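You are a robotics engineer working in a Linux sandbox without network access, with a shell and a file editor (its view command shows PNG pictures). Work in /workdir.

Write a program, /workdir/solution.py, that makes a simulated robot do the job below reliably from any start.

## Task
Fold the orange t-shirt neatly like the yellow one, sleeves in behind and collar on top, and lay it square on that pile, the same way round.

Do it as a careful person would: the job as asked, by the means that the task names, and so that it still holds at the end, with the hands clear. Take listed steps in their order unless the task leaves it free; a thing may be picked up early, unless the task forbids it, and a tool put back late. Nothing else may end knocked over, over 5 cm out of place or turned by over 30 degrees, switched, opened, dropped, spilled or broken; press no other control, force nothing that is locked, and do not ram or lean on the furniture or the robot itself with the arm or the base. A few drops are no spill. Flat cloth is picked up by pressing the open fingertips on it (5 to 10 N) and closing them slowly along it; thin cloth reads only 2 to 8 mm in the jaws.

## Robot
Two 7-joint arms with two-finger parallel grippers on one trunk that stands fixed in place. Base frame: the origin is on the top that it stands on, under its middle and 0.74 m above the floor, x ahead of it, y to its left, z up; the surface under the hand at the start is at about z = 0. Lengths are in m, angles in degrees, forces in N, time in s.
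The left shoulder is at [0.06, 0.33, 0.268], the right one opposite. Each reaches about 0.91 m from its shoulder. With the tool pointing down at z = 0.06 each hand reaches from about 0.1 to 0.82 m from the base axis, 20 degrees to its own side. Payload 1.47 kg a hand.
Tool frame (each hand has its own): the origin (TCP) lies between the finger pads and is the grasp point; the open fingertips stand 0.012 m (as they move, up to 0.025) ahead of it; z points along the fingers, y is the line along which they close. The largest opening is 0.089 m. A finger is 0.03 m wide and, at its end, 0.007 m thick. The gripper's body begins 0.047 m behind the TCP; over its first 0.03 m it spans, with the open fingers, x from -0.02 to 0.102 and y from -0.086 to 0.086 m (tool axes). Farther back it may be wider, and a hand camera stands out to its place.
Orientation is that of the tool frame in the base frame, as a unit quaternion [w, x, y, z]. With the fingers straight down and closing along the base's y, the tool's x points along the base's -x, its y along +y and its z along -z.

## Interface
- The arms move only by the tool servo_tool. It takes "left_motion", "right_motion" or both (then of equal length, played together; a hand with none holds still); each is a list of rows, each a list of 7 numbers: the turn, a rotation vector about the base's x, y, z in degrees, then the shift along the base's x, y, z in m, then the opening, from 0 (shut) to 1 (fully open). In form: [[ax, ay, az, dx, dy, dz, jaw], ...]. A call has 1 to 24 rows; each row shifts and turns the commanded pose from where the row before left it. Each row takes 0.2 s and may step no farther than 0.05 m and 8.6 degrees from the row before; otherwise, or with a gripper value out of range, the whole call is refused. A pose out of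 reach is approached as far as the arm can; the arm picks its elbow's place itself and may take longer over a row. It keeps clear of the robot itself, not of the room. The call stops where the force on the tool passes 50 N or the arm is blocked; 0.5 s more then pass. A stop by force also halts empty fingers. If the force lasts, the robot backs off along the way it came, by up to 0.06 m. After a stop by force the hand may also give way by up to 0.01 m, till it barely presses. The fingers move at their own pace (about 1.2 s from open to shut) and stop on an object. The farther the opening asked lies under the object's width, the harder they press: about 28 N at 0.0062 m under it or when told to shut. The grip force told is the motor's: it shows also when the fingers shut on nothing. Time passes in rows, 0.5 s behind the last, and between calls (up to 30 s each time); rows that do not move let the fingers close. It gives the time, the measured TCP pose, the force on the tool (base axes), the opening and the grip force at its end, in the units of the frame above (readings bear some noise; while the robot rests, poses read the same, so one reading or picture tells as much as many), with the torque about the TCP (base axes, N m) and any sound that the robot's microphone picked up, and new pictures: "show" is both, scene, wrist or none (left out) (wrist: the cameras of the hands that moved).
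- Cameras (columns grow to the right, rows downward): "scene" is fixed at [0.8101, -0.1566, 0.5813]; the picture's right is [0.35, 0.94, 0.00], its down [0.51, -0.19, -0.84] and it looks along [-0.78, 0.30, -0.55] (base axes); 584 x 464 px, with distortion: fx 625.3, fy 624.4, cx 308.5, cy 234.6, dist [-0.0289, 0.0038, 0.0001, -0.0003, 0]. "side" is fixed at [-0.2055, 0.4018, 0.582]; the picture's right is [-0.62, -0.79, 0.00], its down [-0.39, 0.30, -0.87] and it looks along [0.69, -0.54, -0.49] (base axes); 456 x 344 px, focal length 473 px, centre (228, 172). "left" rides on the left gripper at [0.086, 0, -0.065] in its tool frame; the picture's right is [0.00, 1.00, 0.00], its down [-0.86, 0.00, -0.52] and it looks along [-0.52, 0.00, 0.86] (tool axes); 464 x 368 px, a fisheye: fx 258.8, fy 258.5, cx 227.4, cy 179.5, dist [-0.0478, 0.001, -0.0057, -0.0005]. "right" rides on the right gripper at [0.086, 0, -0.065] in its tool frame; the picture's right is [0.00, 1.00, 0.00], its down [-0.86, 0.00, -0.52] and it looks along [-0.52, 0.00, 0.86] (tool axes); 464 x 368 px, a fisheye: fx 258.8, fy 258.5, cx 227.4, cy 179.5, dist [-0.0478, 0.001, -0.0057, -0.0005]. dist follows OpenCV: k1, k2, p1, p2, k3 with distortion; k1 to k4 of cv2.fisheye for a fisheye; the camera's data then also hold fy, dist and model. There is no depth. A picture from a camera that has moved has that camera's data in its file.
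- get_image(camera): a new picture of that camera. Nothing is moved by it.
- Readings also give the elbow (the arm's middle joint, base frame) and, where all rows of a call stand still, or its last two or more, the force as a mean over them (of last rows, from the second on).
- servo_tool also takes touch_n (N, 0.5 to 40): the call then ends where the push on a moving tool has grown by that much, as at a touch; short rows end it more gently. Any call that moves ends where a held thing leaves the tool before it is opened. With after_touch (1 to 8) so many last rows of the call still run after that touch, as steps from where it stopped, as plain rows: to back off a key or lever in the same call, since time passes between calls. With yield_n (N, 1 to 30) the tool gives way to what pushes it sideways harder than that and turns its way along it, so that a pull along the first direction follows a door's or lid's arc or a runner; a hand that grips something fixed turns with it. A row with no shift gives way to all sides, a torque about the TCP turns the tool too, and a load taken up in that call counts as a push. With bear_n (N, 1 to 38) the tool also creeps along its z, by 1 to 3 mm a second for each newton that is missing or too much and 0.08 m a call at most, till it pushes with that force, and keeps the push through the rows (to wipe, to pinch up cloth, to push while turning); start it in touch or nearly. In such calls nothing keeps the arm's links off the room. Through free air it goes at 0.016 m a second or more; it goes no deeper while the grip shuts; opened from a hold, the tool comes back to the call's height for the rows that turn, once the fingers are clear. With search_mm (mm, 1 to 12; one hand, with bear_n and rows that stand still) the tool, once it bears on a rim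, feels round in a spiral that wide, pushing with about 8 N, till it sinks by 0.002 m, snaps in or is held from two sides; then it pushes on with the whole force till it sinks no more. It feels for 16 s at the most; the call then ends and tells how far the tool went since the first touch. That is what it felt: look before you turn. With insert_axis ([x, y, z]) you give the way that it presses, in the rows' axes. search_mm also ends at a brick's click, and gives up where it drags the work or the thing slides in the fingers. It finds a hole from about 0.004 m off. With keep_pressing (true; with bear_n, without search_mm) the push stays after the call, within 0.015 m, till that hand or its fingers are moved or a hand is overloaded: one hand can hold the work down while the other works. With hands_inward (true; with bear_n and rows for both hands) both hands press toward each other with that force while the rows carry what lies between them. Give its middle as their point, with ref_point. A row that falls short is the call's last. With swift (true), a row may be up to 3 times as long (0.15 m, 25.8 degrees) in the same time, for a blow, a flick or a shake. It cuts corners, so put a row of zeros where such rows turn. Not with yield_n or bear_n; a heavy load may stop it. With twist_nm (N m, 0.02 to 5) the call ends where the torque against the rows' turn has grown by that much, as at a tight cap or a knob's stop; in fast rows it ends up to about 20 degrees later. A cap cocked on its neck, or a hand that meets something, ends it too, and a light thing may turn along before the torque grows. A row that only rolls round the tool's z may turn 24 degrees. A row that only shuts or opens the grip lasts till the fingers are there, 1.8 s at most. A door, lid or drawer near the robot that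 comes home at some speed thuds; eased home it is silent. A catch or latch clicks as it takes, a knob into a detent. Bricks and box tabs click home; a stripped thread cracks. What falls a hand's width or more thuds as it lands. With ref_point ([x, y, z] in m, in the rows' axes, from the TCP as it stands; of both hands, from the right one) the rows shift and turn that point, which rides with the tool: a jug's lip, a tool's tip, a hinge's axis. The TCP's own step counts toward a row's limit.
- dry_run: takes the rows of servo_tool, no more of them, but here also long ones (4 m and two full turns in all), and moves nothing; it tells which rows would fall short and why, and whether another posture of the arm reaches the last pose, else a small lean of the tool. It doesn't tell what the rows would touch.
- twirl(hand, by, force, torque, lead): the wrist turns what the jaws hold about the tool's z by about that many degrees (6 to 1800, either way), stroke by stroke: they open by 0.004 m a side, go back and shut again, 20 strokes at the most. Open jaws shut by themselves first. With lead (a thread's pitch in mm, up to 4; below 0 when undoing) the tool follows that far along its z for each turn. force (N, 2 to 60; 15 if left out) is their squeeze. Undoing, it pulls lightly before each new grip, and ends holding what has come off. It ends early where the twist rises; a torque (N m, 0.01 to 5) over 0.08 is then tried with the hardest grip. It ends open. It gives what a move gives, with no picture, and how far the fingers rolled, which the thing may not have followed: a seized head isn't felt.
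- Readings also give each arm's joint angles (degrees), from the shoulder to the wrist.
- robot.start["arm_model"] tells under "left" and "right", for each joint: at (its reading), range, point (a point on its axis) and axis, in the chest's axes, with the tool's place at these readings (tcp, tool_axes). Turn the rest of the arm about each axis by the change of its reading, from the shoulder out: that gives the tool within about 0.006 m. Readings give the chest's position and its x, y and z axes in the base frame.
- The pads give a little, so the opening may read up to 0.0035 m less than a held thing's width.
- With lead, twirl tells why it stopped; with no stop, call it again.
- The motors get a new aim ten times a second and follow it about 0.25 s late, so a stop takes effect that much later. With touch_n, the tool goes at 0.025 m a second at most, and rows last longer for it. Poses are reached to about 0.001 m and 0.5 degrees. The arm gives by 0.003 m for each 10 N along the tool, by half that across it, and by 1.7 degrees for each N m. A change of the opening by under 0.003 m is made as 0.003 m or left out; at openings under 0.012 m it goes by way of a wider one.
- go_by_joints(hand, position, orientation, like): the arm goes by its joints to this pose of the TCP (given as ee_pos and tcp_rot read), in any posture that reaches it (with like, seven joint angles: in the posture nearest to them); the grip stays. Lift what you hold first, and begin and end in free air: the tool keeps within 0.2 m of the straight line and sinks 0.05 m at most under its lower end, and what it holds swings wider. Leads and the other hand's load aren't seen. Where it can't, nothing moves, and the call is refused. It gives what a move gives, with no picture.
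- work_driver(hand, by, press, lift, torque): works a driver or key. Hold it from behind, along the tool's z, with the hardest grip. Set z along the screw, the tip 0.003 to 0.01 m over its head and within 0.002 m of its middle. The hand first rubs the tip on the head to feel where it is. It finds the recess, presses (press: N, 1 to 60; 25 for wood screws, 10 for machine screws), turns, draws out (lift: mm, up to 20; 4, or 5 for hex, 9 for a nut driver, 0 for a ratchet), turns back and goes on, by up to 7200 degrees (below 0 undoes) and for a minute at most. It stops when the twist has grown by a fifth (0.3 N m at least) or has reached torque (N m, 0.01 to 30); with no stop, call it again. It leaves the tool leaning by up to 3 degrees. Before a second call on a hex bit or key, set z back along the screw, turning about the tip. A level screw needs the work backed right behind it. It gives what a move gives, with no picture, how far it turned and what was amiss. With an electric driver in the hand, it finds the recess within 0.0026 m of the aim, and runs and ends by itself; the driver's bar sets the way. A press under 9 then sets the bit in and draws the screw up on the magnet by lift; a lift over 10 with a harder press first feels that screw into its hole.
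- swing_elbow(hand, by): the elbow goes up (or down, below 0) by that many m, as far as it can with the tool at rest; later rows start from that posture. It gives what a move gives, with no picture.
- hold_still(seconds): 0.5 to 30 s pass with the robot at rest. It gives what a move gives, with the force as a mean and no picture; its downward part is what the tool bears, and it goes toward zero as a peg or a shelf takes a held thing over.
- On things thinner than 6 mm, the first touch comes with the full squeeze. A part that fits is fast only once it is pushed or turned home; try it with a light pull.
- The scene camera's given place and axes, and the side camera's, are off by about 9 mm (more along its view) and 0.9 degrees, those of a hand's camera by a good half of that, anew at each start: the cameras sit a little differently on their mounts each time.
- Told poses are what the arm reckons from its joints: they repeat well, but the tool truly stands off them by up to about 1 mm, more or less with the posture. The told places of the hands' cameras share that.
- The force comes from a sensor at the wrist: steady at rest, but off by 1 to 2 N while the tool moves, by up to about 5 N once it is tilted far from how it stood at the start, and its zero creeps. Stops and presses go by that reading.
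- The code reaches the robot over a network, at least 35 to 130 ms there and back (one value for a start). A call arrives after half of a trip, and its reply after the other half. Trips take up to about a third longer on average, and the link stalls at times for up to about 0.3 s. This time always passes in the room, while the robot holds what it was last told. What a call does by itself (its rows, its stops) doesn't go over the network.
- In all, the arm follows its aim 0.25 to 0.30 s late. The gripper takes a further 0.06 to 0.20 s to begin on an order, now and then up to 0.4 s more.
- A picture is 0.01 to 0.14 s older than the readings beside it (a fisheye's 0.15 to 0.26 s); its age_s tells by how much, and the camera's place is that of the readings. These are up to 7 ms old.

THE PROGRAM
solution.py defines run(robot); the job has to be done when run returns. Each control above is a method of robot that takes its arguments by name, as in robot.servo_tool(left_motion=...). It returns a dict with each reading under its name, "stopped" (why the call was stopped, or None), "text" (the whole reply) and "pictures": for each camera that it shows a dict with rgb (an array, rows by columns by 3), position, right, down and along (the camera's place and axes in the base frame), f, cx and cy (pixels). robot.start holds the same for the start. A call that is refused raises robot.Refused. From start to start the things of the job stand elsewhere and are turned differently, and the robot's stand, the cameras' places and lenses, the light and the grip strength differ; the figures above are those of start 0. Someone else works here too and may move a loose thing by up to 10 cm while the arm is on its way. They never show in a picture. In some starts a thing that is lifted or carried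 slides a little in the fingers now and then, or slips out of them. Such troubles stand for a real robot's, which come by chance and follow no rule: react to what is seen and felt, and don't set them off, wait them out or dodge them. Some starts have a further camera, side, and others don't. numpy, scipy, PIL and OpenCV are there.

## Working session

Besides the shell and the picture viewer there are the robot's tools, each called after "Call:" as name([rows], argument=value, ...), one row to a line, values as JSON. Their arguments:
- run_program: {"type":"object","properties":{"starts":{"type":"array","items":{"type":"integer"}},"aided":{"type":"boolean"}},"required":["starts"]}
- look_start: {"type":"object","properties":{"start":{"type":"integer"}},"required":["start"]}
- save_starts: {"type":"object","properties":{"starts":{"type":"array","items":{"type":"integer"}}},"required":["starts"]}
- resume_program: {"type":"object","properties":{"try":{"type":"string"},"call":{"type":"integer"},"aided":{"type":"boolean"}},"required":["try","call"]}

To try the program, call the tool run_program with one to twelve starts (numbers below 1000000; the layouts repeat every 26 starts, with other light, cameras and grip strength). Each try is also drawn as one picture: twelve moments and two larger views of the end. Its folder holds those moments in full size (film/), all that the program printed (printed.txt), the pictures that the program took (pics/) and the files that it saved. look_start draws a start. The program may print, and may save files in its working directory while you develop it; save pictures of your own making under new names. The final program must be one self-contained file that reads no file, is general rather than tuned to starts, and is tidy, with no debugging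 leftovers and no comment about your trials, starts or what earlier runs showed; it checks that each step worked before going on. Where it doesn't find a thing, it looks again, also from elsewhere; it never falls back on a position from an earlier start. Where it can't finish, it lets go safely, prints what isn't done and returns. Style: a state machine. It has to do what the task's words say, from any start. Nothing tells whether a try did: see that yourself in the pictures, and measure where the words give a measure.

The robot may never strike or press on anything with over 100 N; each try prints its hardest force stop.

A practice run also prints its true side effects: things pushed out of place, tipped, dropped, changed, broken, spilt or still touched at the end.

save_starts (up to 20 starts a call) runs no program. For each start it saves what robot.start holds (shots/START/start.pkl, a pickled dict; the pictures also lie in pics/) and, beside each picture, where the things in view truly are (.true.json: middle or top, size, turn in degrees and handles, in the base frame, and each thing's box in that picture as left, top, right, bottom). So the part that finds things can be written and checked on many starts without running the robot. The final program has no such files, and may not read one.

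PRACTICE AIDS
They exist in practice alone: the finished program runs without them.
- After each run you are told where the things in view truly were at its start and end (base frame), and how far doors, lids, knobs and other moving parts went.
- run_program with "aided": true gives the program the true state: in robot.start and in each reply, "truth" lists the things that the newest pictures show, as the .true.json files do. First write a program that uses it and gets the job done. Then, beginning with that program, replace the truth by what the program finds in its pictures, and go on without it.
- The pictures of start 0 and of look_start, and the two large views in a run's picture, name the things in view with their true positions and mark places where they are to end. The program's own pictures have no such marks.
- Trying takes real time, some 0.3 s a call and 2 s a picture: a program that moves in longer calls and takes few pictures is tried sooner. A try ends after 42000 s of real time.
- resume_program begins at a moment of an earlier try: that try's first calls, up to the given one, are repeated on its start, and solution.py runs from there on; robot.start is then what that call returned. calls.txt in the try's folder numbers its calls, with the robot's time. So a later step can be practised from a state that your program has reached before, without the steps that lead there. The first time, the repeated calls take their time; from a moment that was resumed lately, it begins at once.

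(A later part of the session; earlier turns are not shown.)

```bash
cd /workdir; cat src/3_arms.py; cat old/x27.py
```

```text
# ------------------------------------------------------------------------------- moving the arms

TIP = 0.025  # from the tool's origin to the ends of the fingers
FULL_OPENING = 0.089
EMPTY = 0.0009  # jaws that read less hold nothing
PARKED_JOINTS = (-32, 0, 118, 0, 94)  # the second to the sixth, with the elbow straight above the arm


class Arms:
    """Both arms. A leg is an array of poses, rows by hands by 6; a path is a list of legs."""

    def __init__(self, robot):
        self.robot = robot
        self.read(robot.start)
        self.jaws = np.minimum(self.widths / FULL_OPENING, 1.0)

    def read(self, reply):
        poses = []
        for hand, name in enumerate(HANDS):
            place = np.array(reply[name + "_ee_pos"], float)
            turned = Rotation.from_quat(np.roll(reply[name + "_tcp_rot"], -1))
            along = turned.apply([0, 0, 1])
            tilt = unit(along[:2]) * np.degrees(np.arctan2(norm(along[:2]), -along[2]))
            yaw = bearing((attitude([0, 0, 0, 0, *tilt]).inv() * turned).apply([1, 0, 0])[0] * [1, -1, 1])
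            wrist = (1 - 2 * hand) * reply[name + "_joint angles"][-1]
            yaw = wrap(yaw, bearing(place[:2] - SHOULDERS[hand, :2]) + 180 + wrist)
            poses.append([*place, yaw, *tilt])
        self.poses = np.array(poses)
        self.widths = np.array([reply[name + "_grip_width"] for name in HANDS])
        self.pushes = np.array([reply[name + "_contact_force"][2] for name in HANDS])
        self.elbows = np.array([reply[name + "_elbow"] for name in HANDS])
        self.flipped = np.array([abs(reply[name + "_joint angles"][2]) > 100 for name in HANDS])
        self.reading = reply  #DEV

    def steps(self, path, stride, turn):
        """The path cut into even steps, beginning where the hands are."""
        cut = [self.poses]
        for leg in path:
            leg = np.concatenate([[cut[-1]], leg])
            change = np.diff(leg, axis=0)
            effort = np.maximum(norm(change[..., :3]) / stride, (abs(change[..., 3]) + norm(change[..., 4:])) / turn)
            done = np.r_[0, np.cumsum(effort.max(1) + 1e-9)]
            marks = np.linspace(0, done[-1], int(done[-1]) + 2)[1:]
            cut.extend(np.stack([np.interp(marks, done, c) for c in leg.reshape(-1, 12).T], 1).reshape(-1, 2, 6))
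        return np.array(cut)

    @staticmethod
    def motions(hands, poses, jaws):
        motions = {}
        for hand in hands:
            turned = attitude(poses[:, hand])
            motions[HANDS[hand] + "_motion"] = np.c_[(turned[1:] * turned[:-1].inv()).as_rotvec(degrees=True),
                                                     np.diff(poses[:, hand, :3], axis=0), jaws[:, hand]].tolist()
        return motions

    def send(self, hands, poses, jaws, **options):
        """Play the rows; tell why they stopped, or None."""
        for first in range(0, len(jaws), 24):
            rows = slice(first, first + 24)
            reply = self.robot.servo_tool(**self.motions(hands, poses[first:first + 25], jaws[rows]), **options)
            self.jaws[list(hands)] = jaws[rows][-1, list(hands)]
            self.read(reply)
            log_move(self, hands, poses[first:first + 25][-1], options)  #DEV
            if reply["stopped"] or not self.at(poses[first:first + 25][-1]):
                return reply["stopped"]
        return None

    def move(self, path, jaw=None, hands=None, stride=0.045, **options):
        poses = self.steps(path, stride, 24 if options.get("swift") else 8)
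        if hands is None:
            hands = [hand for hand in (0, 1) if np.ptp(poses[:, hand] * [1, 1, 1, .002, .002, .002], 0).max() > 0.002]
        if not len(hands):
            return None
        jaws = np.tile(self.jaws if jaw is None else np.broadcast_to(jaw, 2), (len(poses) - 1, 1))
        return self.send(hands, poses, jaws, **options)

    def follow(self, path, **options):
        """Move, and make sure that the hands got to the end."""
        stopped = self.move(path, **options)
        if stopped or not self.at(path[-1][-1]):
            raise Setback(stopped or "a hand fell short")

    def at(self, poses):
        return norm(self.poses[:, :3] - poses[:, :3]).max() < 0.02

    def grip(self, hands, openings, **options):
        return self.send(hands, np.repeat(self.poses[None], len(openings) + 1, 0),
                         np.repeat(np.array(openings, float)[:, None], 2, 1), **options)

    def rise(self, z):
        high = self.poses.copy()
        high[:, 2] = np.maximum(high[:, 2], z)
        self.move([high[None]])

    def in_reach(self, path):
        """Ask the robot whether it could follow the path."""
        for stride in (0.12, 0.2, 0.35, 1.0):
            poses = self.steps(path, stride, stride * 250)
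            if len(poses) <= 25:
                break
        poses = poses[:25]
        hands = [hand for hand in (0, 1) if np.ptp(poses[:, hand], 0).max() > 0] or [0]
        try:
            reply = self.robot.dry_run(**self.motions(hands, poses, np.full((len(poses) - 1, 2), 0.4)))
        except self.robot.Refused:
            log("dry refused", __import__("sys").exc_info()[1])  #DEV
            return True
        log("dry", reply["text"]) if "fall short" in reply["text"] else None  #DEV
        return "fall short" not in reply["text"]

    @staticmethod
    def swing(start, end, height):
        """A path that lifts the hands, swings them round their shoulders and lowers them."""
        moving = [hand for hand in (0, 1) if abs(start[hand] - end[hand]).max() > 1e-6]
        legs = [np.repeat(poses[None], count, 0) for poses, count in ((start, 5), (start, 15), (end, 5))]
        for hand in moving:
            a, b = start[hand], end[hand]
            outs = np.array([a[:2], b[:2]]) - SHOULDERS[hand, :2]
            round_way = SHOULDERS[hand, :2] + between(*norm(outs), 15)[:, None] * heading(between(*bearing(outs), 15))
            rest = between(a[2:], b[2:], 15)
            over = stance(hand, round_way, np.maximum(rest[:, 0], height), rest[:, 1], rest[:, 2:])
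            for leg, poses in zip(legs, (between(a, over[0], 5), over, between(over[-1], b, 5))):
                leg[:, hand] = poses
        return [leg for leg in legs if np.ptp(leg, 0).max() > 1e-3]

    def routes(self, room, end):
        """Ways for the empty hands to these poses, the least awkward first."""
        start = self.poses
        ways = [[start, end], [start, np.array([end[0], start[1]]), end], [start, np.array([start[0], end[1]]), end]]
        for hand in (0, 1):
            one, two = start.copy(), end.copy()
            one[hand] = two[hand] = parking(room, hand)[0]
            ways += [[start, one, two, end], [start, one, end]]
        found = {}
        for way, height in itertools.product(ways, (0.16, 0.36)):
            path = [leg for a, b in zip(way, way[1:]) for leg in self.swing(a, b, height)] or [end[None]]
            cost = strain(room, np.concatenate(path))
            freed = np.argmax(cost < BLOCKED)
            if freed <= 8 and cost[:freed + 1].max() < cost[0] + 5 and cost[freed:].max() < BLOCKED:
                found[round(cost[freed:].max() + cost[freed:].mean() + 0.15 * len(path), 3)] = path
        return [found[cost] for cost in sorted(found)]

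    def part(self, room):
        """Draw each hand a little way toward its own side, by whichever way is free."""
        for hand in np.argsort(self.poses[:, 1] * (1, -1)):
            homeward = bearing(parking(room, hand)[0, :2] - self.poses[hand, :2])
            ends = np.repeat(self.poses[None], 10, 0)
            ends[:, hand, :2] += 0.1 * heading(homeward + np.repeat((0, 40, -40, 80, -80), 2))
            ends[:, hand, 2] = np.maximum(ends[:, hand, 2], np.tile((0.12, 0.22), 5))
            cost = strain(room, ends)
            for index in np.argsort(cost)[:4]:
                if cost[index] < max(BLOCKED, strain(room, self.poses[None])[0]) and self.in_reach([ends[[index]]]):
                    if not self.move([ends[[index]]]):
                        break

    def travel(self, room, end, jaw=None):
        """Bring the empty hands to these poses."""
        if strain(room, end[None])[0] >= BLOCKED:
            raise Setback("no room for the hands there")
        for _ in range(4):
            path = next(filter(self.in_reach, self.routes(room, end)[:4]), None)
            if path is not None:
                self.move([part for leg in path for part in (leg, leg[-1:])], jaw, (0, 1), stride=0.1, swift=True)
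                if self.at(end):
                    return
            log("part")  #DEV
            self.part(room)
        raise Setback("no free way for the hands")

    def get_ready(self, room, poses, most_turn, most_stray):
        """If a wrist has far to turn for these poses or an elbow has strayed, park the arms and set their joints."""
        turns = np.clip(wrist_turns(poses), 20, 340)
        elbows = [arm_balls(hand, self.poses[[hand]])[0][0, -2] for hand in (0, 1)]

        def amiss():
            return (abs(turns - wrist_turns(self.poses)) > most_turn) | self.flipped

        if not (amiss() | (norm(self.elbows - elbows) > most_stray)).any():
            return
        parked = np.array([parking(room, hand)[0] for hand in (0, 1)])
        bearings = bearing(parked[:, :2] - SHOULDERS[:, :2])
        parked[:, 3] = bearings + np.clip(wrist_turns(self.poses), 40, 320)
        self.travel(room, parked)
        parked[:, 3] = bearings + turns
        for hand, side in enumerate((1, -1)):
            if amiss()[hand] or norm(self.elbows[hand] - arm_balls(hand, parked[[hand]])[0][0, -2]) > most_stray:
                try:
                    self.read(self.robot.go_by_joints(
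                        hand=HANDS[hand], position=parked[hand, :3].tolist(),
                        orientation=np.roll(attitude(parked[hand]).as_quat()[0], 1).tolist(),
                        like=[-side * bearings[hand], *PARKED_JOINTS, side * (turns[hand] - 180)]))
                    log_move(self, [hand], parked, ["joints"])  #DEV
                except self.robot.Refused:
                    log("joints refused", __import__("sys").exc_info()[1])  #DEV
                    continue


def wrist_turns(poses):
    return poses[:, 3] - bearing(poses[:, :2] - SHOULDERS[:, :2])


def parking(room, hand):
    """Poses that keep a hand out of the way, the easiest first."""
    side = 1 - 2 * hand
    angles = side * np.array([35.0, 55.0, 15.0, 75.0])
    poses = stance(hand, SHOULDERS[hand, :2] + 0.3 * heading(angles), 0.4, angles + 180)
    cost = arm_strain(room, hand, poses)[0] + 0.01 * np.arange(len(poses))
    return poses[np.argsort(cost)]


def run(robot):
    FLIP, VARIANT = True, "middle"
    j = Job(robot); j.eyes.trims = np.array([[-0.107, -0.202], [0.11, 0.184]]); j.pile_top = 0.039
    j.eyes.survey(); pile = j.pile = j.eyes.pile(0.039); j.eyes.room.add_pile(pile); H = j.hands
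    def look(name, xy, d, z):
        shape = j.eyes.shirt(xy, z); box = Box(shape, d, 25)
        log(name, np.array(in_frame(pile.frame, box.frame[:2])), wrap(box.frame[2] - pile.frame[2]), box.width, box.length, box.fill, box.proud, "t", j.arms.reading["time_s"])
        stash(name, shape, frame=box.frame, pile=dict(frame=pile.frame, width=pile.width, length=pile.length)); keep(name, shape_image(shape, box=box))
        return box
    stage = np.r_[on_table(pile.frame, 0.03, pile.length + 0.06), pile.frame[2] + 45]
    if FLIP:
        box = look("packet", on_table([0.322, 0.145, 149.9], 0, 0.1), 149.9, 0.012)
        import copy
        fake = copy.copy(pile); fake.frame, fake.top = stage, 0.0
        half, plans = max(box.width / 2 - 0.016, 0.062), []
        for side, turns in CLOSE_HOLDS:
            pick = pair_on(box.frame, side * half, 0.016, PINCH_Z + 0.006)
            course = fake.landing(-side, half); course[-1, 2] += 0.008
            plans.append(H.hanging(0, pick, pair_on(box.frame, side * half, 0.09, course[0, 2]), course, turns))
        H.carry(plans)
    box = look("packet", on_table(stage, 0, 0.11), stage[2], 0.012)
    a = np.r_[on_table(box.frame, 0, 0.016), PINCH_Z + 0.002, box.frame[2]]
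    b = np.r_[on_table(pile.frame, 0, 0.026), 0, wrap(pile.frame[2], box.frame[2])]
    rows = between(a, b, 21); rows[:, 3] = b[3] + (a[3] - b[3]) * np.exp(-np.linspace(0, 2.5, 21))
    LIFT = 0.055
    rows[:, 2] = np.interp(np.arange(21), (0, 1, 3, 7, 11, 20), (0.037, 0.06, pile.top + LIFT, pile.top + LIFT, pile.top + 0.036, pile.top + 0.036))
    course = np.r_[between(raised(a, 0.05), a, 3), rows]
    hand, (down, along), rows = H.alone([(0, course)], np.r_[1, 1, 1, np.linspace(1, 0, 21)])
    H.pinch((hand,), down, 0.55)
    for k in (0, 1):
        j.arms.follow([along[4 * k:4 * k + 4]], hands=(hand,), stride=0.012); robot.get_image(camera="scene")
    H.put_down((hand,), along[8:], -heading(rows[-1, 3]), stride=0.012)
    look("result", pile.middle, pile.frame[2], 0.05)
```

```bash
cd /workdir; cat src/4_sight.py src/5_shirt.py
```

```text
# ---------------------------------------------------------------------------------------- seeing

EYE_HEIGHT = 0.58
EYE_PITCH = 17.0  # at this lean the part of the picture that the fingers leave free looks straight down
EYE_PLACE = np.array([0.086, 0.0, -0.065])
FINGER_OUTLINE = np.array([[0.2, 0.11], [0.56, 0.11], [0.9, 0.6], [0.9, 0.9], [0.0, 0.9], [0.0, 0.55], [0.22, 0.55]])


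def eye_pose(hand, xy, turn=180.0, height=EYE_HEIGHT):
    """The pose that holds the hand's camera over a point, or as near to it as the arm allows."""
    out = xy - SHOULDERS[hand, :2]
    yaw = bearing(out) + turn
    pose = np.array([0, 0, 0, yaw, *(-EYE_PITCH * heading(yaw))])
    eye = SHOULDERS[hand, :2] + unit(out) * np.clip(norm(out), 0.36, 0.64)
    place = np.r_[eye, height] - attitude(pose).apply(EYE_PLACE)[0]
    return stance(hand, place[:2], place[2], yaw, pose[4:])[0]


class View:
    """A picture from a hand's camera, with its colours taken relative to the table's."""

    def __init__(self, picture, trim=(0.0, 0.0)):
        self.picture = picture
        self.eye = np.array(picture["position"], float)
        self.axes = self.trimmed_axes(trim)

        rgb = np.log(cv2.GaussianBlur(picture["rgb"].astype(np.float32), (0, 0), 0.7) + 8)
        rows, columns = np.indices(rgb.shape[:2])
        radius = np.hypot(columns - picture["cx"], rows - picture["cy"]) / picture["f"]
        clear = (radius < 0.95).astype(np.uint8)
        for side in (1, -1):
            corners = FINGER_OUTLINE * [side, 1] * picture["f"] + [picture["cx"], picture["cy"]]
            cv2.fillPoly(clear, [corners.astype(np.int32)], 0)
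        colour = rgb[..., :2] - rgb[..., 1:]
        warmth = colour.sum(-1)
        low, high = np.percentile(warmth[(clear > 0) & (radius < 0.7)], (8, 30))
        table = np.median(colour[(clear > 0) & (warmth >= low) & (warmth <= high)], 0)
        self.layers = np.dstack([colour - table, clear]).astype(np.float32)

    def trimmed_axes(self, trim):
        told = np.array([self.picture[name] for name in ("right", "down", "along")], float)
        return Rotation.from_rotvec([*trim, 0], degrees=True).as_matrix() @ told

    def pixels(self, points):
        x, y, z = np.moveaxis((points - self.eye) @ self.axes.T, -1, 0)
        off_axis = np.hypot(x, y) + 1e-9
        angle = np.minimum(np.arctan2(off_axis, z), 1.5)
        scale = angle * np.polyval([*self.picture["dist"][3::-1], 1], angle ** 2) / off_axis
        return (self.picture["cx"] + self.picture["f"] * x * scale, self.picture["cy"] + self.picture["fy"] * y * scale)

    def from_above(self, grid, z):
        """What the picture shows of the cells of a level plane."""
        columns, rows = self.pixels(np.dstack([grid.xy, np.full(grid.xy.shape[:2], z)]))
        return Colours(cv2.remap(self.layers, columns.astype(np.float32), rows.astype(np.float32), cv2.INTER_LINEAR))


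class Colours:
    """Masks from the logarithms of red over green and of green over blue, which are 0 on the table."""

    def __init__(self, layers):
        self.layers = layers
        red, green, clear = np.moveaxis(layers, -1, 0)
        self.warmth = warmth = red + green
        self.seen = clear > 0.99
        self.table = self.seen & (abs(warmth) < 0.2) & (abs(red) < 0.17) & (abs(green) < 0.12)
        self.orange = self.seen & (warmth > 0.85) & (red > 0.4 * warmth) & (red < 0.68 * warmth)
        self.yellow = self.seen & (warmth > 0.62) & (red > 0.17 * warmth) & (red < 0.35 * warmth)
        self.green = self.seen & (green > 0.25) & (red < 0.3 * green - 0.02)
        self.warm = self.seen & (warmth > 0.58) & (red > 0.36 * warmth)

    def completed(self, other):
        return Colours(np.where(self.seen[..., None], self.layers, other.layers))


def camera_trim(views, grid, known):
    """The small turn of a camera at which its pictures, taken as it turned on the spot, agree best."""
    shared = known & grid.grown(np.all([view.from_above(grid, 0.015).seen for view in views], 0), -0.03)

    def mismatch(trim):
        maps = []
        for view in views:
            view.axes = view.trimmed_axes(trim)
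            maps.append(cv2.GaussianBlur(np.clip(view.from_above(grid, 0.015).warmth, 0.35, 0.8), (0, 0), 1.5)[shared])
        return np.var(maps, 0).sum()

    found = optimize.minimize(mismatch, np.zeros(2), method="Nelder-Mead",
                              options={"initial_simplex": [[0, 0], [0.6, 0], [0, 0.6]], "xatol": 0.02, "fatol": 1.0})
    return found.x if norm(found.x) < 3 else np.zeros(2)


def largest(mask, weights=None):
    labels, count = ndimage.label(mask)
    if not count:
        return mask
    sizes = ndimage.sum(mask if weights is None else weights, labels, range(1, count + 1))
    return (labels == 1 + np.argmax(sizes)) & (sizes.max() > 0)


def shirt_mask(grid, colours, allowed):
    """The cells of the orange shirt, its print included."""
    core = grid.opened(colours.orange & allowed, 0.004)
    cloth = grid.opened(colours.warm & allowed, 0.006) | core | (colours.green & allowed)
    cloth = grid.grown(grid.grown(cloth, 0.003), -0.002)
    cloth = ndimage.binary_fill_holes(largest(cloth, core))
    rim = grid.grown(cloth, 0.006) & (colours.warm | colours.green)
    return grid.opened(ndimage.binary_fill_holes(grid.grown(cloth, -0.003) | rim), 0.003)


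def yellow_mask(grid, colours, allowed):
    return grid.grown(ndimage.binary_fill_holes(largest(grid.opened(colours.yellow & allowed, 0.004))), 0.002)


class Room:
    """A map of the table: where it is free, where tall things stand, where the shirt and the pile lie."""

    TALL = 0.28  # what is not table, shirt or pile is taken to be this tall, unless the table shows through there
    VOXEL = 0.01
    grid = Grid((-0.1, -0.9), (0.95, 0.9), 0.005)

    def __init__(self, views=(), known_pile=None):
        grid = self.grid
        self.pile_top, self.pile_covered = known_pile.top if known_pile else 0.05, False
        self.tall = self.low = self.bare = self.floor = np.zeros(grid.xy.shape[:2], np.float32)
        self.shirt = self.pile = self.allowed = np.zeros(grid.xy.shape[:2], bool)
        self.space = np.clip(np.arange(0, 0.6, self.VOXEL) - self.TALL, 0, 1)[None, None]
        if not views:
            return
        level = [view.from_above(grid, 0.0) for view in views]
        raised = [view.from_above(grid, 0.02) for view in views]
        free = grid.opened(np.any([c.table for c in level], 0), 0.008)
        free = largest(free)
        top = np.zeros(free.shape, np.uint8)
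        if free.any():
            cv2.fillConvexPoly(top, cv2.convexHull(np.argwhere(free)[:, ::-1].astype(np.int32)), 1)
        inner = grid.grown(top > 0, -0.01) & ~grid.grown(free, -0.01)

        def agreed(masks):
            return inner & (np.sum(masks, 0) >= np.maximum(0.45 * np.sum([c.seen for c in raised], 0), 1))

        robot = np.min([norm(grid.xy - place) for place in (*SHOULDERS[:, :2], (0, 0))], 0) - 0.065
        self.shirt = ndimage.binary_fill_holes(largest(grid.opened(
            agreed([c.orange | c.green for c in raised]), 0.008), agreed([c.orange for c in raised])))
        self.pile = ndimage.binary_fill_holes(largest(grid.opened(agreed([c.yellow for c in raised]), 0.008)))
        if known_pile:
            outside = known_pile.outside(grid.xy)
            self.pile_covered = outside[self.shirt].min(initial=1) < 0.005 and outside[self.pile].max(initial=0) < 0.035
            self.pile = outside < 0 if self.pile_covered else self.pile
        near_pile = grid.grown(self.pile, 0.045) & ~free & ~self.shirt
        near_shirt = grid.grown(self.shirt, 0.025) & ~near_pile
        other = grid.opened(~(free | near_pile | near_shirt | self.shirt), 0.007) | (robot < 0)
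        self.tall = grid.distance(grid.opened(other & (robot > 0.07) & (grid.xy[..., 0] > 0.1), 0.007))
        self.space = self.carved(views, [grid.grown(free & c.table | near_shirt & c.orange, -0.005) for c in level])
        self.low = grid.distance(self.pile | grid.opened(near_pile, 0.007))
        self.bare = grid.distance(other)
        self.floor = np.minimum(self.bare, self.low)
        self.allowed = grid.grown(top > 0, 0.01) & ~grid.grown(other, -0.01)

    def add_pile(self, pile):
        self.pile_top, self.low = pile.top, np.minimum(self.low, pile.outside(self.grid.xy) - 0.004).astype(np.float32)

    def carved(self, views, grounds):
        """For the space over the table, the distance to the tall things, less what the views see the ground through."""
        places = self.grid.xy[::2, ::2]
        solid = np.zeros((*places.shape[:2], round(0.6 / self.VOXEL)), bool)
        for layer in range(round(self.TALL / self.VOXEL), -1, -1):
            passed = [self.grid.read(ground.astype(np.float32), view.eye[:2] + (places - view.eye[:2])
                                     / max(1 - layer * self.VOXEL / view.eye[2], 0.1)) > 0.9 for view, ground in zip(views, grounds)]
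            solid[..., layer] = solid[..., layer + 1] | (self.tall[::2, ::2] < 0) & ~np.any(passed, 0)
        return (ndimage.distance_transform_edt(~solid) * self.VOXEL).astype(np.float32)

    def tall_gap(self, balls, radii):
        index = np.moveaxis(balls - np.r_[self.grid.low, 0], -1, 0) / self.VOXEL
        return (ndimage.map_coordinates(self.space, index, order=1, mode="nearest") - radii).min(-1)

    def low_gap(self, balls, radii):
        over_table = (balls[..., 2] - radii)[..., 1:].min(-1) - 0.008  # the first ball is the fingertips
        balls, radii = balls[..., :len(HAND_BALLS), :], radii[:len(HAND_BALLS)]
        aside = np.maximum(self.grid.read(self.low, balls[..., :2]), 0)
        return np.minimum((np.hypot(aside, np.maximum(balls[..., 2] - self.pile_top, 0)) - radii).min(-1), over_table)

    def height(self, places):
        """How high the ground may be under the fingers at these places."""
        return self.pile_top * (self.grid.read(self.low, places).min() < 0.03)

    def middle(self, mask):
        return self.grid.xy[mask].mean(0)


# ------------------------------------------------------------------------ the shape of the shirt

# The flat shirt, across and along from the middle of its hem. Only the half to the left is listed.
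BODY_HALF, BODY_LENGTH = 0.156, 0.42
EDGES = {"hem": [(0, 0), (BODY_HALF, 0)],
         "side": [(BODY_HALF, 0), (BODY_HALF, 0.22)],
         "shoulder": [(0.143, 0.372), (0.062, 0.403)],
         "neck": [(0.062, 0.403), (0.05, BODY_LENGTH), (0.03, 0.409), (0, 0.405)]}
BODY = [(BODY_HALF, 0), (BODY_HALF, 0.366), (0.062, 0.403), (0.05, BODY_LENGTH), (0.03, 0.409)]
SLEEVE = [(BODY_HALF, 0.2), (0.255, 0.2), (0.255, 0.33), (BODY_HALF, 0.38)]  # wherever it may droop to


def outline():
    """Points along the edges that a flat shirt shows, with their outward normals and names."""
    points, normals, names = [], [], []
    for (name, corners), side in itertools.product(EDGES.items(), (1, -1)):
        for a, b in zip(np.array(corners), np.array(corners[1:])):
            count = int(round(norm(b - a) / 0.011))
            points += [(a + (b - a) * (k + 0.5) / count) * [side, 1] for k in range(count)]
            normals += [unit(b - a)[::-1] * [side, -1]] * count
            names += [name + "+-"[side < 0]] * count
    return np.array(points), np.array(normals), np.array(names)


class Pattern:
    grid = Grid((-0.4, -0.2), (0.4, 0.6), 0.004)
    points, normals, names = outline()

    def __init__(self):
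        self.body = self.grid.distance(self.filled([BODY + [(-a, b) for a, b in BODY[::-1]]]))
        self.sleeves = self.grid.distance(self.filled([SLEEVE, [(-a, b) for a, b in SLEEVE]]))
        self.whole = np.minimum(self.body, self.sleeves)
        self.area = (self.body < 0).sum() * self.grid.cell ** 2

    def filled(self, polygons):
        image = np.zeros(self.grid.xy.shape[:2], np.uint8)
        for corners in polygons:
            cells = np.round((np.array(corners) - self.grid.low) / self.grid.cell)
            cv2.fillPoly(image, [cells[:, ::-1].astype(np.int32)], 1)
        return image > 0


PATTERN = Pattern()


class Outline:
    """The shirt as seen from above."""

    def __init__(self, grid, mask, green):
        self.grid, self.mask = grid, mask
        self.cells = grid.xy[mask]
        self.middle = self.cells.mean(0)
        self.area = len(self.cells) * grid.cell ** 2
        self.print_cells = grid.xy[mask & grid.opened(green, 0.003)]
        self.shows_print = len(self.print_cells) * grid.cell ** 2 > 4e-4
        self.depth = grid.distance(mask)
        self.slope = unit(np.stack(np.gradient(cv2.GaussianBlur(self.depth, (0, 0), 0.004 / grid.cell)), -1))
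        self.rim = self.cells[self.depth[mask] > -grid.cell]

    def matches(self, frames, slack, scale=(1, 1)):
        """For each frame and each point of the pattern's edges, how well the outline follows it."""
        frames = np.atleast_2d(frames)[:, None]
        xy = on_table(frames, *(PATTERN.points * scale).T)
        normals = on_table(frames * [0, 0, 1], *PATTERN.normals.T)
        facing = sum(self.grid.read(self.slope[..., k], xy) * normals[..., k] for k in (0, 1))
        return np.exp(-(self.grid.read(self.depth, xy) / slack) ** 2) * np.clip(facing, 0, 1) ** 4

    def score(self, frames, slack, scale=(1, 1), folded=()):
        """How well the pattern's edges show, but for its folded sides, less the share of cloth that lies off it."""
        cells = self.cells[::len(self.cells) // 211 + 1]
        places = np.stack(in_frame(np.atleast_2d(frames)[:, None], cells), -1) / scale
        outside = np.clip(PATTERN.grid.read(PATTERN.whole, places) / 0.015, 0, 1).mean(-1)
        showing = (np.outer(folded, PATTERN.points[:, 0]) < 0.07).all(0)
        return self.matches(frames, slack, scale)[:, showing].mean(-1) - 1.5 * outside

    def refined(self, frame, scale=(1, 1), folded=()):
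        """The best fit near a frame; as the cloth may be a little stretched or gathered, its scale may vary."""
        def varied(step):
            return frame + step[:3] * (0.01, 0.01, 3.0), np.clip(scale + 0.02 * step[3:], (0.94, 0.92), (1.04, 1.06))

        def misfit(step):
            moved, scaled = varied(step)
            return (0.05 if folded else 0.002) * (step[3:] ** 2).sum() - self.score(moved, 0.012, scaled, folded)[0]

        found = optimize.minimize(misfit, np.zeros(5), method="Nelder-Mead",
                                  options={"initial_simplex": np.r_[np.zeros((1, 5)), np.eye(5)], "xatol": 0.05})
        return Fit(self, *varied(found.x), -found.fun)

    def fit(self, expected=None):
        """The pattern as it best covers the outline; a fit in about the expected direction is favoured."""
        def favour(direction):
            return 0.2 * (expected is not None and abs(wrap(direction - expected)) < 45)

        shifts = np.mgrid[-0.06:0.061:0.015, -0.06:0.061:0.015].reshape(2, -1).T
        rough = []
        for direction in range(0, 360, 6):
            frames = np.c_[self.middle + shifts - 0.215 * heading(direction), np.full(len(shifts), direction)]
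            scores = self.score(frames, 0.018) + favour(direction)
            rough.append((scores.max(), *frames[np.argmax(scores)]))
        rough = np.array(rough)
        peaks = rough[(rough[:, 0] >= np.roll(rough[:, 0], 1)) & (rough[:, 0] >= np.roll(rough[:, 0], -1))]
        fits = [self.refined(peak[1:]) for peak in peaks[np.argsort(-peaks[:, 0])[:3]]]
        return max(fits, key=lambda fit: fit.score + favour(fit.frame[2]))

    def tip(self, direction, cells=None):
        """The farthest point of the outline in a direction."""
        cells = self.rim if cells is None else cells
        far = cells @ unit(np.asarray(direction))
        return cells[far > far.max() - 0.003].mean(0)

    def inside(self, xy, depth, within=0.03):
        """The nearest place to xy that lies so deep in the cloth."""
        for wanted in (depth, 0.6 * depth, 0):
            cells = self.cells[self.depth[self.mask] <= -wanted]
            if len(cells) and (norm(cells - xy).min() < within + wanted or not wanted):
                return cells[np.argmin(norm(cells - xy))]

    def reach(self, frame, side, low, high):
        """How far the cloth reaches out to this side of the frame, between two places along it."""
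        across, along = in_frame(frame, self.rim)
        return (side * across)[(along > low) & (along < high)].max(initial=0) + self.grid.cell / 2

    def notches(self):
        """The cells that lie in the hollows of the outline."""
        hull = np.zeros(self.mask.shape, np.uint8)
        cv2.fillConvexPoly(hull, cv2.convexHull(np.argwhere(self.mask)[:, ::-1].astype(np.int32)), 1)
        return self.grid.xy[(hull > 0) & (self.depth > 0.002)]

    def edges(self):
        """Straight stretches of the outline that begin at a corner: their two ends, and how unlike the hem each is."""
        contour = max(cv2.findContours(self.mask.astype(np.uint8), cv2.RETR_EXTERNAL, cv2.CHAIN_APPROX_NONE)[0], key=len)
        ring = ndimage.gaussian_filter1d(self.grid.xy[contour[:, 0, 1], contour[:, 0, 0]], 1.5, axis=0, mode="wrap")
        run = np.r_[0, np.cumsum(norm(np.diff(ring, axis=0)))]
        ring = np.stack([np.interp(np.arange(0, run[-1], 0.004), run, part) for part in ring.T], -1)
        bend = wrap(bearing(np.roll(ring, -10, 0) - ring) - bearing(ring - np.roll(ring, 10, 0)))
        bend *= np.sign(bend.sum())
        is_corner = (bend > 35) & (bend == ndimage.maximum_filter1d(bend, 15, mode="wrap"))
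        for first, way in itertools.product(np.flatnonzero(is_corner), (1, -1)):
            onward = (first + way * np.arange(90)) % len(ring)
            stretch, found = ring[onward] - ring[first], []
            for last in np.flatnonzero(norm(stretch) > 0.17):
                crooked = abs(in_frame([0, 0, bearing(stretch[last])], stretch[:last])[0]).max()
                askew = abs(bend[first] - 90) + (abs(bend[onward[last]] - 90) if is_corner[onward[last]] else 90)
                found.append((220 * crooked + 0.06 * askew + 70 * abs(norm(stretch[last]) - 2 * BODY_HALF), onward[last]))
            if found:
                yield ring[first], ring[min(found)[1]], min(found)[0]

    def corners(self):
        """The tips that stand out from the outline."""
        hull = cv2.approxPolyDP(cv2.convexHull(self.rim.astype(np.float32)), 0.012, True)
        return hull[:, 0].astype(float)


class Fit:
    """The pattern laid over an outline, and how well its parts agree."""

    def __init__(self, shape, frame, scale, score):
        self.frame, self.scale, self.score = frame, scale, score
        matches = shape.matches(frame, 0.012, scale)[0]
        self.parts = {name: matches[PATTERN.names == name].mean() for name in set(PATTERN.names)}
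        places = np.stack(in_frame(frame, shape.cells), -1) / scale
        body = PATTERN.grid.read(PATTERN.body, places)
        self.cover = (body < 0).sum() * shape.grid.cell ** 2 / (PATTERN.area * np.prod(scale))
        sleeve = (body > 0.006) & (PATTERN.grid.read(PATTERN.sleeves, places) < 0)
        self.sleeves = [(sleeve & (side * places[:, 0] > 0)).sum() * shape.grid.cell ** 2 for side in (1, -1)]

    def is_flat(self, least_score):
        return self.score > least_score and self.cover > 0.95 and min(self.sleeves) > 8e-4 and self.scale[1] > 0.995

    def shows_hem(self):
        least = np.interp(self.score, (0.5, 0.75), (0.65, 0.35))
        return self.score > 0.45 and all(self.parts["hem" + side] > least and self.parts["side" + side] > 0.3 for side in "+-")

    def shows_shoulders(self):
        return self.score > 0.6 and self.cover > 0.85 and min(self.parts["shoulder" + side] for side in "+-") > 0.4


class Box:
    """The rectangle that a folded shape fills. Its frame lies in the middle of the near end."""

    def __init__(self, shape, direction, spread=15):
        rim = shape.rim - shape.middle
        normals = np.stack([shape.grid.read(shape.slope[..., k], shape.rim) for k in (0, 1)], -1)

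        def sides(angle):
            ways = heading(angle + np.array([0, 90, 180, 270]))
            reach, facing = rim @ ways.T, normals @ ways.T > 0.8
            edges = np.array([np.median(r[f]) if f.any() else r.max() for r, f in zip(reach.T, facing.T)])
            return edges + shape.grid.cell / 2, reach - edges

        angle = min(direction + np.arange(-spread, spread + 0.1, 0.5), key=lambda a: abs(sides(a)[1].max(1)).mean())
        (far, left, near, right), beyond = sides(angle)
        self.frame = np.r_[on_table([*shape.middle, angle], (left - right) / 2, -near), angle]
        self.width, self.length = left + right, far + near
        self.middle = on_table(self.frame, 0, self.length / 2)
        self.proud = beyond.max(0)  # how far anything stands out at the far end, left, near end and right
        self.fill = shape.area / (self.width * self.length)

    def bounds(self):
        """Frame, width and length of the rectangle that takes in all that stands out."""
        far, left, near, right = self.proud
        return (np.r_[on_table(self.frame, (left - right) / 2, -near), self.frame[2]],
                self.width + left + right, self.length + far + near)
```

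```bash
cd /workdir; cat tools/mock.py; cat tools/mocks.sh; cat tools/allrooms.py | head -50; cat src/0_dev.py; cat tools/counts.py
```

```text
"""kinematic mock with an ideal cloth: python tools/mock.py layouts..."""
import sys,os,time,traceback; sys.path.insert(0,'/workdir/tools')
import lib; from lib import *
from world import world
from pics import load
import glob,pickle
D='/tmp/mock/'+(sys.argv[1] if len(sys.argv)>1 else 'x'); os.makedirs(D,exist_ok=True); os.chdir(D)
G=Grid((-0.4,-1.2),(1.3,1.2),0.002)
PIC=load('/workdir/runs/005_start0/pics/002_left')
r_,c_=np.indices((368,464)); u=(c_-PIC['cx'])/PIC['f']; v=(r_-PIC['cy'])/PIC['fy']; rd=np.hypot(u,v)+1e-9
th=np.linspace(0,1.4,300); T=np.interp(rd,th*np.polyval([*PIC['dist'][::-1],1],th**2),th)
RAY=np.dstack([u/rd*np.sin(T),v/rd*np.sin(T),np.cos(T)])
def poly(im,xy,col): cv2.fillPoly(im,[np.round((xy-G.low)/G.cell)[:,::-1].astype(np.int32)],col)
class Mock:
    class Refused(Exception): pass
    def __init__(s,k):
        s.room,s.pile=world(k); st=pickle.load(open(f'/workdir/shots/{k}/start.pkl','rb'))
        s.pos=[np.array(st[h+'_ee_pos'],float) for h in HANDS]; s.rot=[Rotation.from_quat(np.roll(st[h+'_tcp_rot'],-1)) for h in HANDS]
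        s.j=[st[h+'_joint angles'][-1] for h in HANDS]; s.w=[.089,.089]; s.t=0; s.start=s.reply(); R=s.room
        s.base=np.zeros((*G.xy.shape[:2],3),np.uint8); s.base[:]=(120,140,155)
        s.base[(R.grid.read(R.floor,G.xy)<0)&(R.grid.read(R.low,G.xy)>0)]=(150,140,120); s.base[(abs(G.xy[...,1])>.89)|(G.xy[...,0]>.94)|(G.xy[...,0]<-.1)]=(150,140,120)
        P=s.pile; w=P.width/2; L=P.length
        s.base[R.grid.read(R.low,G.xy)<-.004]=(220,220,220)
        poly(s.base,on_table(P.frame,np.array([w,w,.05,0,-.05,-w,-w]),np.array([0,L-.016,L,L-.015,L,L-.016,0])),(200,170,70))
        s.heap=R.grid.read(R.shirt.astype(float),G.xy)>.5; s.shirt=None; s.worst=0
    def reply(s,**k):
        d={'stopped':None,'text':'every row is in reach','time_s':s.t,**k}
        for i,h in enumerate(HANDS):
            d.update({h+'_ee_pos':s.pos[i].copy(),h+'_tcp_rot':np.roll(s.rot[i].as_quat(),1),h+'_grip_width':s.w[i],h+'_elbow':s.elbow(i),h+'_contact_force':[0,0,0],h+'_joint angles':[0,0,0,0,0,0,s.j[i]]})
        return d
    def servo_tool(s,swift=False,touch_n=None,bear_n=None,**k):
        for i,h in enumerate(HANDS):
            rows=k.get(h+'_motion',[])
            assert len(rows)<=24
            for r in rows[:2] if touch_n else rows:
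                assert norm(np.array(r[3:6]))<=(.15 if swift else .05) and norm(np.array(r[:3]))<=(25.8 if swift else 8.6) and 0<=r[6]<=1,r
                s.pos[i]=s.pos[i]+r[3:6]; s.rot[i]=Rotation.from_rotvec(r[:3],degrees=True)*s.rot[i]; s.w[i]=max(r[6]*.089,.004)
                s.j[i]=wrap((1-2*i)*(bearing(-s.rot[i].apply([1,0,0]))-bearing(s.pos[i][:2]-SHOULDERS[i,:2])-180),s.j[i])
        s.t+=.5+.2*max(len(k.get(h+'_motion',[])) for h in HANDS)
        return s.reply(stopped='touch' if touch_n else None)
    def elbow(s,i):
        a=s.rot[i].apply([0,0,1]); return arm_balls(i,np.array([[*s.pos[i],0,*(unit(a[:2])*np.degrees(np.arccos(min(-a[2],1))))]]))[0][0,-2]
    def go_by_joints(s,hand,position,orientation,like):
        i=HANDS.index(hand); s.pos[i]=np.array(position); s.rot[i]=Rotation.from_quat(np.roll(orientation,-1)); s.j[i]=like[-1]; s.t+=2; return s.reply()
    def hold_still(s,**k): return s.reply()
    def dry_run(s,**k): return s.reply()
    def get_image(s,camera):
        i=HANDS.index(camera); A=s.rot[i].apply([[0,1,0],[-.857,0,-.515],[-.515,0,.857]]); e=s.pos[i]+s.rot[i].apply(EYE_PLACE)
        im=s.base.copy()
        if s.shirt is None: im[s.heap]=(200,110,60)
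        else:
            poly(im,s.shirt,(200,110,60))
            if s.green is not None: poly(im,s.green,(60,100,60))
        d=RAY@A; xy=e[:2]+d[...,:2]*((.012-e[2])/np.minimum(d[...,2],-.01))[...,None]; ix=((xy-G.low)/G.cell).astype(np.float32)
        return s.reply(pictures={camera:{**PIC,'rgb':cv2.remap(im,ix[...,1],ix[...,0],1),'position':e,'right':A[0],'down':A[1],'along':A[2]}})
FLAT=[(.156,0),(.156,.235),(.195,.25),(.2,.3),(.17,.35),(.14,.372),(.061,.403),(.05,.42),(.03,.409)]
def sym(l,r=None): return np.array(l+[(-a,b) for a,b in (r or l)[::-1]])
STRIP=[(.094,0),(.094,.39)]+FLAT[-3:]
def trial(k,face0=1):
    m=Mock(k); j=Job(m); ev=[]; st={'face':face0,'n':0}
    hang=j.hands.hang
    def put(frame,pts,green=False):
        m.shirt=on_table(frame,*pts.T); m.green=on_table(frame,np.array([.05,.05,-.05,-.05]),np.array([.2,.26,.26,.2])) if green else None
    def h(plans,**kw):
        ch=j.hands.choose; got={}
        def c(*a):
            r=ch(*a); got['p']=r; return r
        j.hands.choose=c
        try: name,course=hang(plans); s,e=course[[0,-1]]
        finally: j.hands.choose=ch
        worst=strain(j.eyes.room,np.concatenate(got['p'][0])).max()
        way=bearing(e[:2]-s[:2]); ev.append(f'{name[0]}{e[3]:.0f}:{worst:.0f}')
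        pk=got['p'][0][0][-1]; st['n']+=1
        if st['n']>1:
            w0=pk[:,:2].mean(0)-m.shirt.mean(0); cr=lambda a,b:np.sign(a[0]*b[1]-a[1]*b[0])
            st['face']*=cr(w0,pk[0,:2]-pk[1,:2])*cr(heading(way),heading(e[3]))
        if st['n']==1: put([*e[:2],way+180],np.array([(.15,0),(.17,.36),(-.13,.37),(-.13,0)]),st['face']<0); return name,course
        fr=[*(e[:2]+.016*heading(way)),way+180] if name in('hem','edge') else [*(e[:2]-.355*heading(way)),way]
        put(np.array(fr),sym(FLAT),st['face']<0); return name,course
    j.hands.hang=h
    carry=j.hands.carry; feel=j.hands.feel
    def ca(plans):
        ch=j.hands.choose; got={}
        def c(*a):
            r=ch(*a); got['p']=r; return r
        j.hands.choose=c
        try: carry(plans)
        finally: j.hands.choose=ch
        P=np.concatenate(got['p'][0]); ev.append('p:%.0f/%.1f'%(strain(j.eyes.room,P).max(),distortion(P).max())); put(m.pile.frame,sym([(.094,0),(.094,.229)]))
    j.hands.carry=ca; j.hands.feel=lambda p:(feel(p),.042)[1]
    f2=j.hands.fold
    def two(*a,**kw):
        ch=j.hands.choose; got={}
        def c(*a):
            r=ch(*a); got['p']=r; return r
        j.hands.choose=c
        try: f2(*a,**kw)
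        finally: j.hands.choose=ch
        n=len(j.folded); ev.append('%s:%.0f'%('ffh'[n],strain(j.eyes.room,np.concatenate(got['p'][0])).max()))
        put(j.piece,[sym(STRIP,FLAT),sym(STRIP),sym([(.094,.2)]+STRIP[1:])][n])
    j.hands.fold=two
    dr=j.hands.drag
    def one(moves,folding=False):
        dr(moves,folding); ev.append('1' if folding else 'fetch')
        if folding:
            u=in_frame(j.fit.frame,moves[0][0][:2])[1]; n=len(j.folded)
            PART=[(.094,0),(.156,.2)]+FLAT[1:]
            put(j.fit.frame,[sym(PART,FLAT),sym(STRIP,PART)][n] if u<.1 else [sym(STRIP,FLAT),sym(STRIP)][n-1])
    j.hands.drag=one
    tw=j.hands.tow
    def tow(o,inset,op):
        f=tw(o,inset,op); ev.append('T%.0f'%o[0][0]); a,b=in_frame(o[0][1][0],m.shirt); m.shirt=on_table(f,a,b); return f
    j.hands.tow=tow
    lg=lib.log
    def l(*a):
        if a[0]=='SETBACK': ev.append('!'+str(a[1])[:12])
        if a[0]=='STATE': ev.append('|') if a[1]=='check' else 0
        lg(*a)
    lib.log=l; lib.MOST_SETBACKS=3; lib.MOST_HANGS=6; lib.MOST_LANDINGS=1; t=time.time()
    try: j.run()
    except Exception: traceback.print_exc()
    lib.log=lg
    print(k,face0,'%.0fs sim %.0f'%(time.time()-t,m.t),*ev,flush=True)
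if __name__=='__main__':
    if os.path.exists('log.txt'): os.remove('log.txt')
    for a in sys.argv[1:]: trial(int(a.strip('u')),-1 if 'u' in a else 1)
#!/bin/bash
cd /workdir; export OMP_NUM_THREADS=1 OPENBLAS_NUM_THREADS=1
echo "$@" | tr ' ' '\n' | xargs -P2 -n1 python tools/mock.py 2>&1 | grep -v '^Not done' | tail -n 40 | cut -c1-220
"""room + pile of every layout, from the first survey of a recent run"""
import sys,glob,pickle,os; sys.path.insert(0,'/workdir/tools')
import lib; from lib import *
from world import world,mkpile
from pics import load
def room_at(d):
    f=sorted(glob.glob(d+'/pics/*_left.png')+glob.glob(d+'/pics/*_right.png'))[2:6]
    return Room([View(load(x)) for x in f])
def room_of(k):
    r,p=world(k if k<23 else 0)
    for d in sorted(glob.glob('/workdir/runs/02[2-6]_start*'),reverse=True):
        if int(d.split('start')[1])%26==k and glob.glob(d+'/s*_look.pkl'):
            r=room_at(d); q=pickle.load(open(sorted(glob.glob(d+'/s*_look.pkl'))[0],'rb'))['pile']
            p=mkpile(*((q['frame'],q['width'],q['length']) if isinstance(q,dict) else q),.04); break
    r.add_pile(p); return r,p
if __name__=='__main__':
    from sheet import sheet
    import time
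    ims=[];L=[int(a) for a in sys.argv[1:]]
    for k in L:
        t=time.time(); r,p=room_of(k); print('%.1f'%(time.time()-t),end=' ')
        im=room_image(r); h=cv2.resize((r.space<.001).sum(-1).astype(np.uint8),None,fx=2,fy=2,interpolation=0)[:im.shape[0],:im.shape[1]]
        im[r.tall<0]=cv2.applyColorMap(h*8,cv2.COLORMAP_JET)[r.tall<0]
        ims.append(im[:210,30:330])
    cv2.imwrite('/workdir/view/a.png',sheet(ims,4,390,L))


def log(*a):
    with open("log.txt", "a") as f, np.printoptions(precision=3, suppress=True, linewidth=250):
        print(*[round(float(x), 3) if isinstance(x, (float, np.floating)) else x for x in a], file=f)


def log_move(arms, hands, aim, options):
    r = arms.reading
    log("  mv t=%.0f" % r["time_s"], r["stopped"] or "", *options, *[
        "| %s %s f%s w%.1f e%s j%s%s" % (HANDS[h][0], np.r_[arms.poses[h, :3] * 1000, arms.poses[h, 3:]].round().astype(int).tolist(),
                               np.round(r[HANDS[h] + "_contact_force"]).astype(int).tolist(), arms.widths[h] * 1000,
                               (arms.elbows[h] * 100).round().astype(int).tolist(), np.round(r[HANDS[h] + "_joint angles"]).astype(int).tolist(),
                               " SHORT %.0f" % (1000 * norm(aim[h, :3] - arms.poses[h, :3])) if norm(aim[h, :3] - arms.poses[h, :3]) > 0.01 else "")
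        for h in hands])


def rgb_above(view, grid, z):
    c, r = view.pixels(np.dstack([grid.xy, np.full(grid.xy.shape[:2], z)]))
    return cv2.remap(np.ascontiguousarray(view.picture["rgb"][..., ::-1]), c.astype(np.float32), r.astype(np.float32), cv2.INTER_CUBIC)


def room_image(room):
    im = np.full((*room.tall.shape, 3), 225, np.uint8)
    im[room.floor < 0] = 170
    im[room.tall < 0] = (110, 60, 60)
    im[room.low < 0] = (200, 255, 255)
    im[room.pile] = (0, 220, 220)
    im[room.shirt] = (0, 120, 255)
    return im


def stash(name, shape, **more):
    import pickle
    pickle.dump(dict(picture=shape.view.picture, axes=shape.view.axes, z=shape.z, low=shape.grid.low, mask=np.packbits(shape.mask), size=shape.mask.shape, **more), open("s%02d_%s.pkl" % (keep.__defaults__[0][0], name), "wb"))


def keep(name, im, n=[0]):
    n[0] += 1
    cv2.imwrite("k%02d_%s.png" % (n[0], name), im)
    log("  pic", n[0], name)


def shape_image(shape, fit=None, marks=(), box=None):
    g = shape.grid
    im = rgb_above(shape.view, g, shape.z)
    P = lambda p: (int(round((p[1] - g.low[1]) / g.cell)), int(round((p[0] - g.low[0]) / g.cell)))
    for p in shape.rim[::5]:
        im[P(p)[::-1]] = (255, 255, 255)
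    if fit is not None:
        for p, m in zip(on_table(fit.frame, *(PATTERN.points * fit.scale).T), shape.matches(fit.frame, 0.012, fit.scale)[0]):
            cv2.circle(im, P(p), 1, (0, 255, 0) if m > 0.5 else (255, 0, 0), -1)
    if box is not None:
        c = on_table(box.frame, np.array([1, 1, -1, -1]) * box.width / 2, np.array([0, 1, 1, 0]) * box.length)
        for p in c:
            cv2.drawMarker(im, P(p), (255, 0, 0), cv2.MARKER_CROSS, 7)
        cv2.circle(im, P(on_table(box.frame, 0, box.length + 0.02)), 2, (0, 0, 255), -1)
    for p in marks:
        cv2.circle(im, P(p), 3, (255, 0, 255), 1)
    c = P(shape.middle); r = 150
    im = cv2.copyMakeBorder(im, r, r, r, r, 0)[c[1]:c[1] + 2 * r, c[0]:c[0] + 2 * r].copy()
    if fit is not None:
        cv2.putText(im, "%.2f c%.2f s%.0f,%.0f" % (fit.score, fit.cover, fit.sleeves[0] * 1e4, fit.sleeves[1] * 1e4), (3, im.shape[0] - 6), 0, 0.7, (255, 255, 255), 2)
    return im
"""counts.py layouts: how many places pass each of the planner's steps"""
import sys; sys.path.insert(0,'/workdir/tools')
import lib; from lib import *
from allrooms import room_of
from replan import draw
from sheet import sheet
def one(k):
    r,pile=room_of(k); import time; t=time.time(); p=Planner(r,pile); t=time.time()-t; F=p.frames; F0=p.cramped(F)<100; G=F[F0]
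    lay=np.min([p.lay['hem',a,b] for a,b in HOLDS],0)[F0]<100; pick=np.min(list(p.pick.values()),0)[F0]<100
    fl=(p.flap_cost(G)<100)&(p.flap_cost(G,-1)<100); ha=mv=p.fold[F0]<100
    dirs=lambda m:{int(a):int(n) for a,n in zip(*np.unique(G[m,2],return_counts=True))}
    print(k,'frames',len(F),'flat',F0.sum(),'lay',lay.sum(),'+flap',(lay&fl).sum(),'+rest',(lay&fl&ha&mv).sum(),dirs(lay&fl&ha&mv),
      'onward',[(int((p.onward[f]<100).sum()),round(p.onward[f].min())) for f in (1,-1)],'%.0fs'%t,flush=True)
    tot=np.min([p.lay['hem',a,b] for a,b in HOLDS],0)+p.fold
    return draw(r,pile,F[list(p.best_places(tot,3))])
if __name__=='__main__':
    from multiprocessing import Pool
    K=[int(a) for a in sys.argv[1:]]
    with Pool(2) as P: ims=P.map(one,K,1)
    cv2.imwrite('/workdir/view/a.png',sheet(ims,6,260,K))
```

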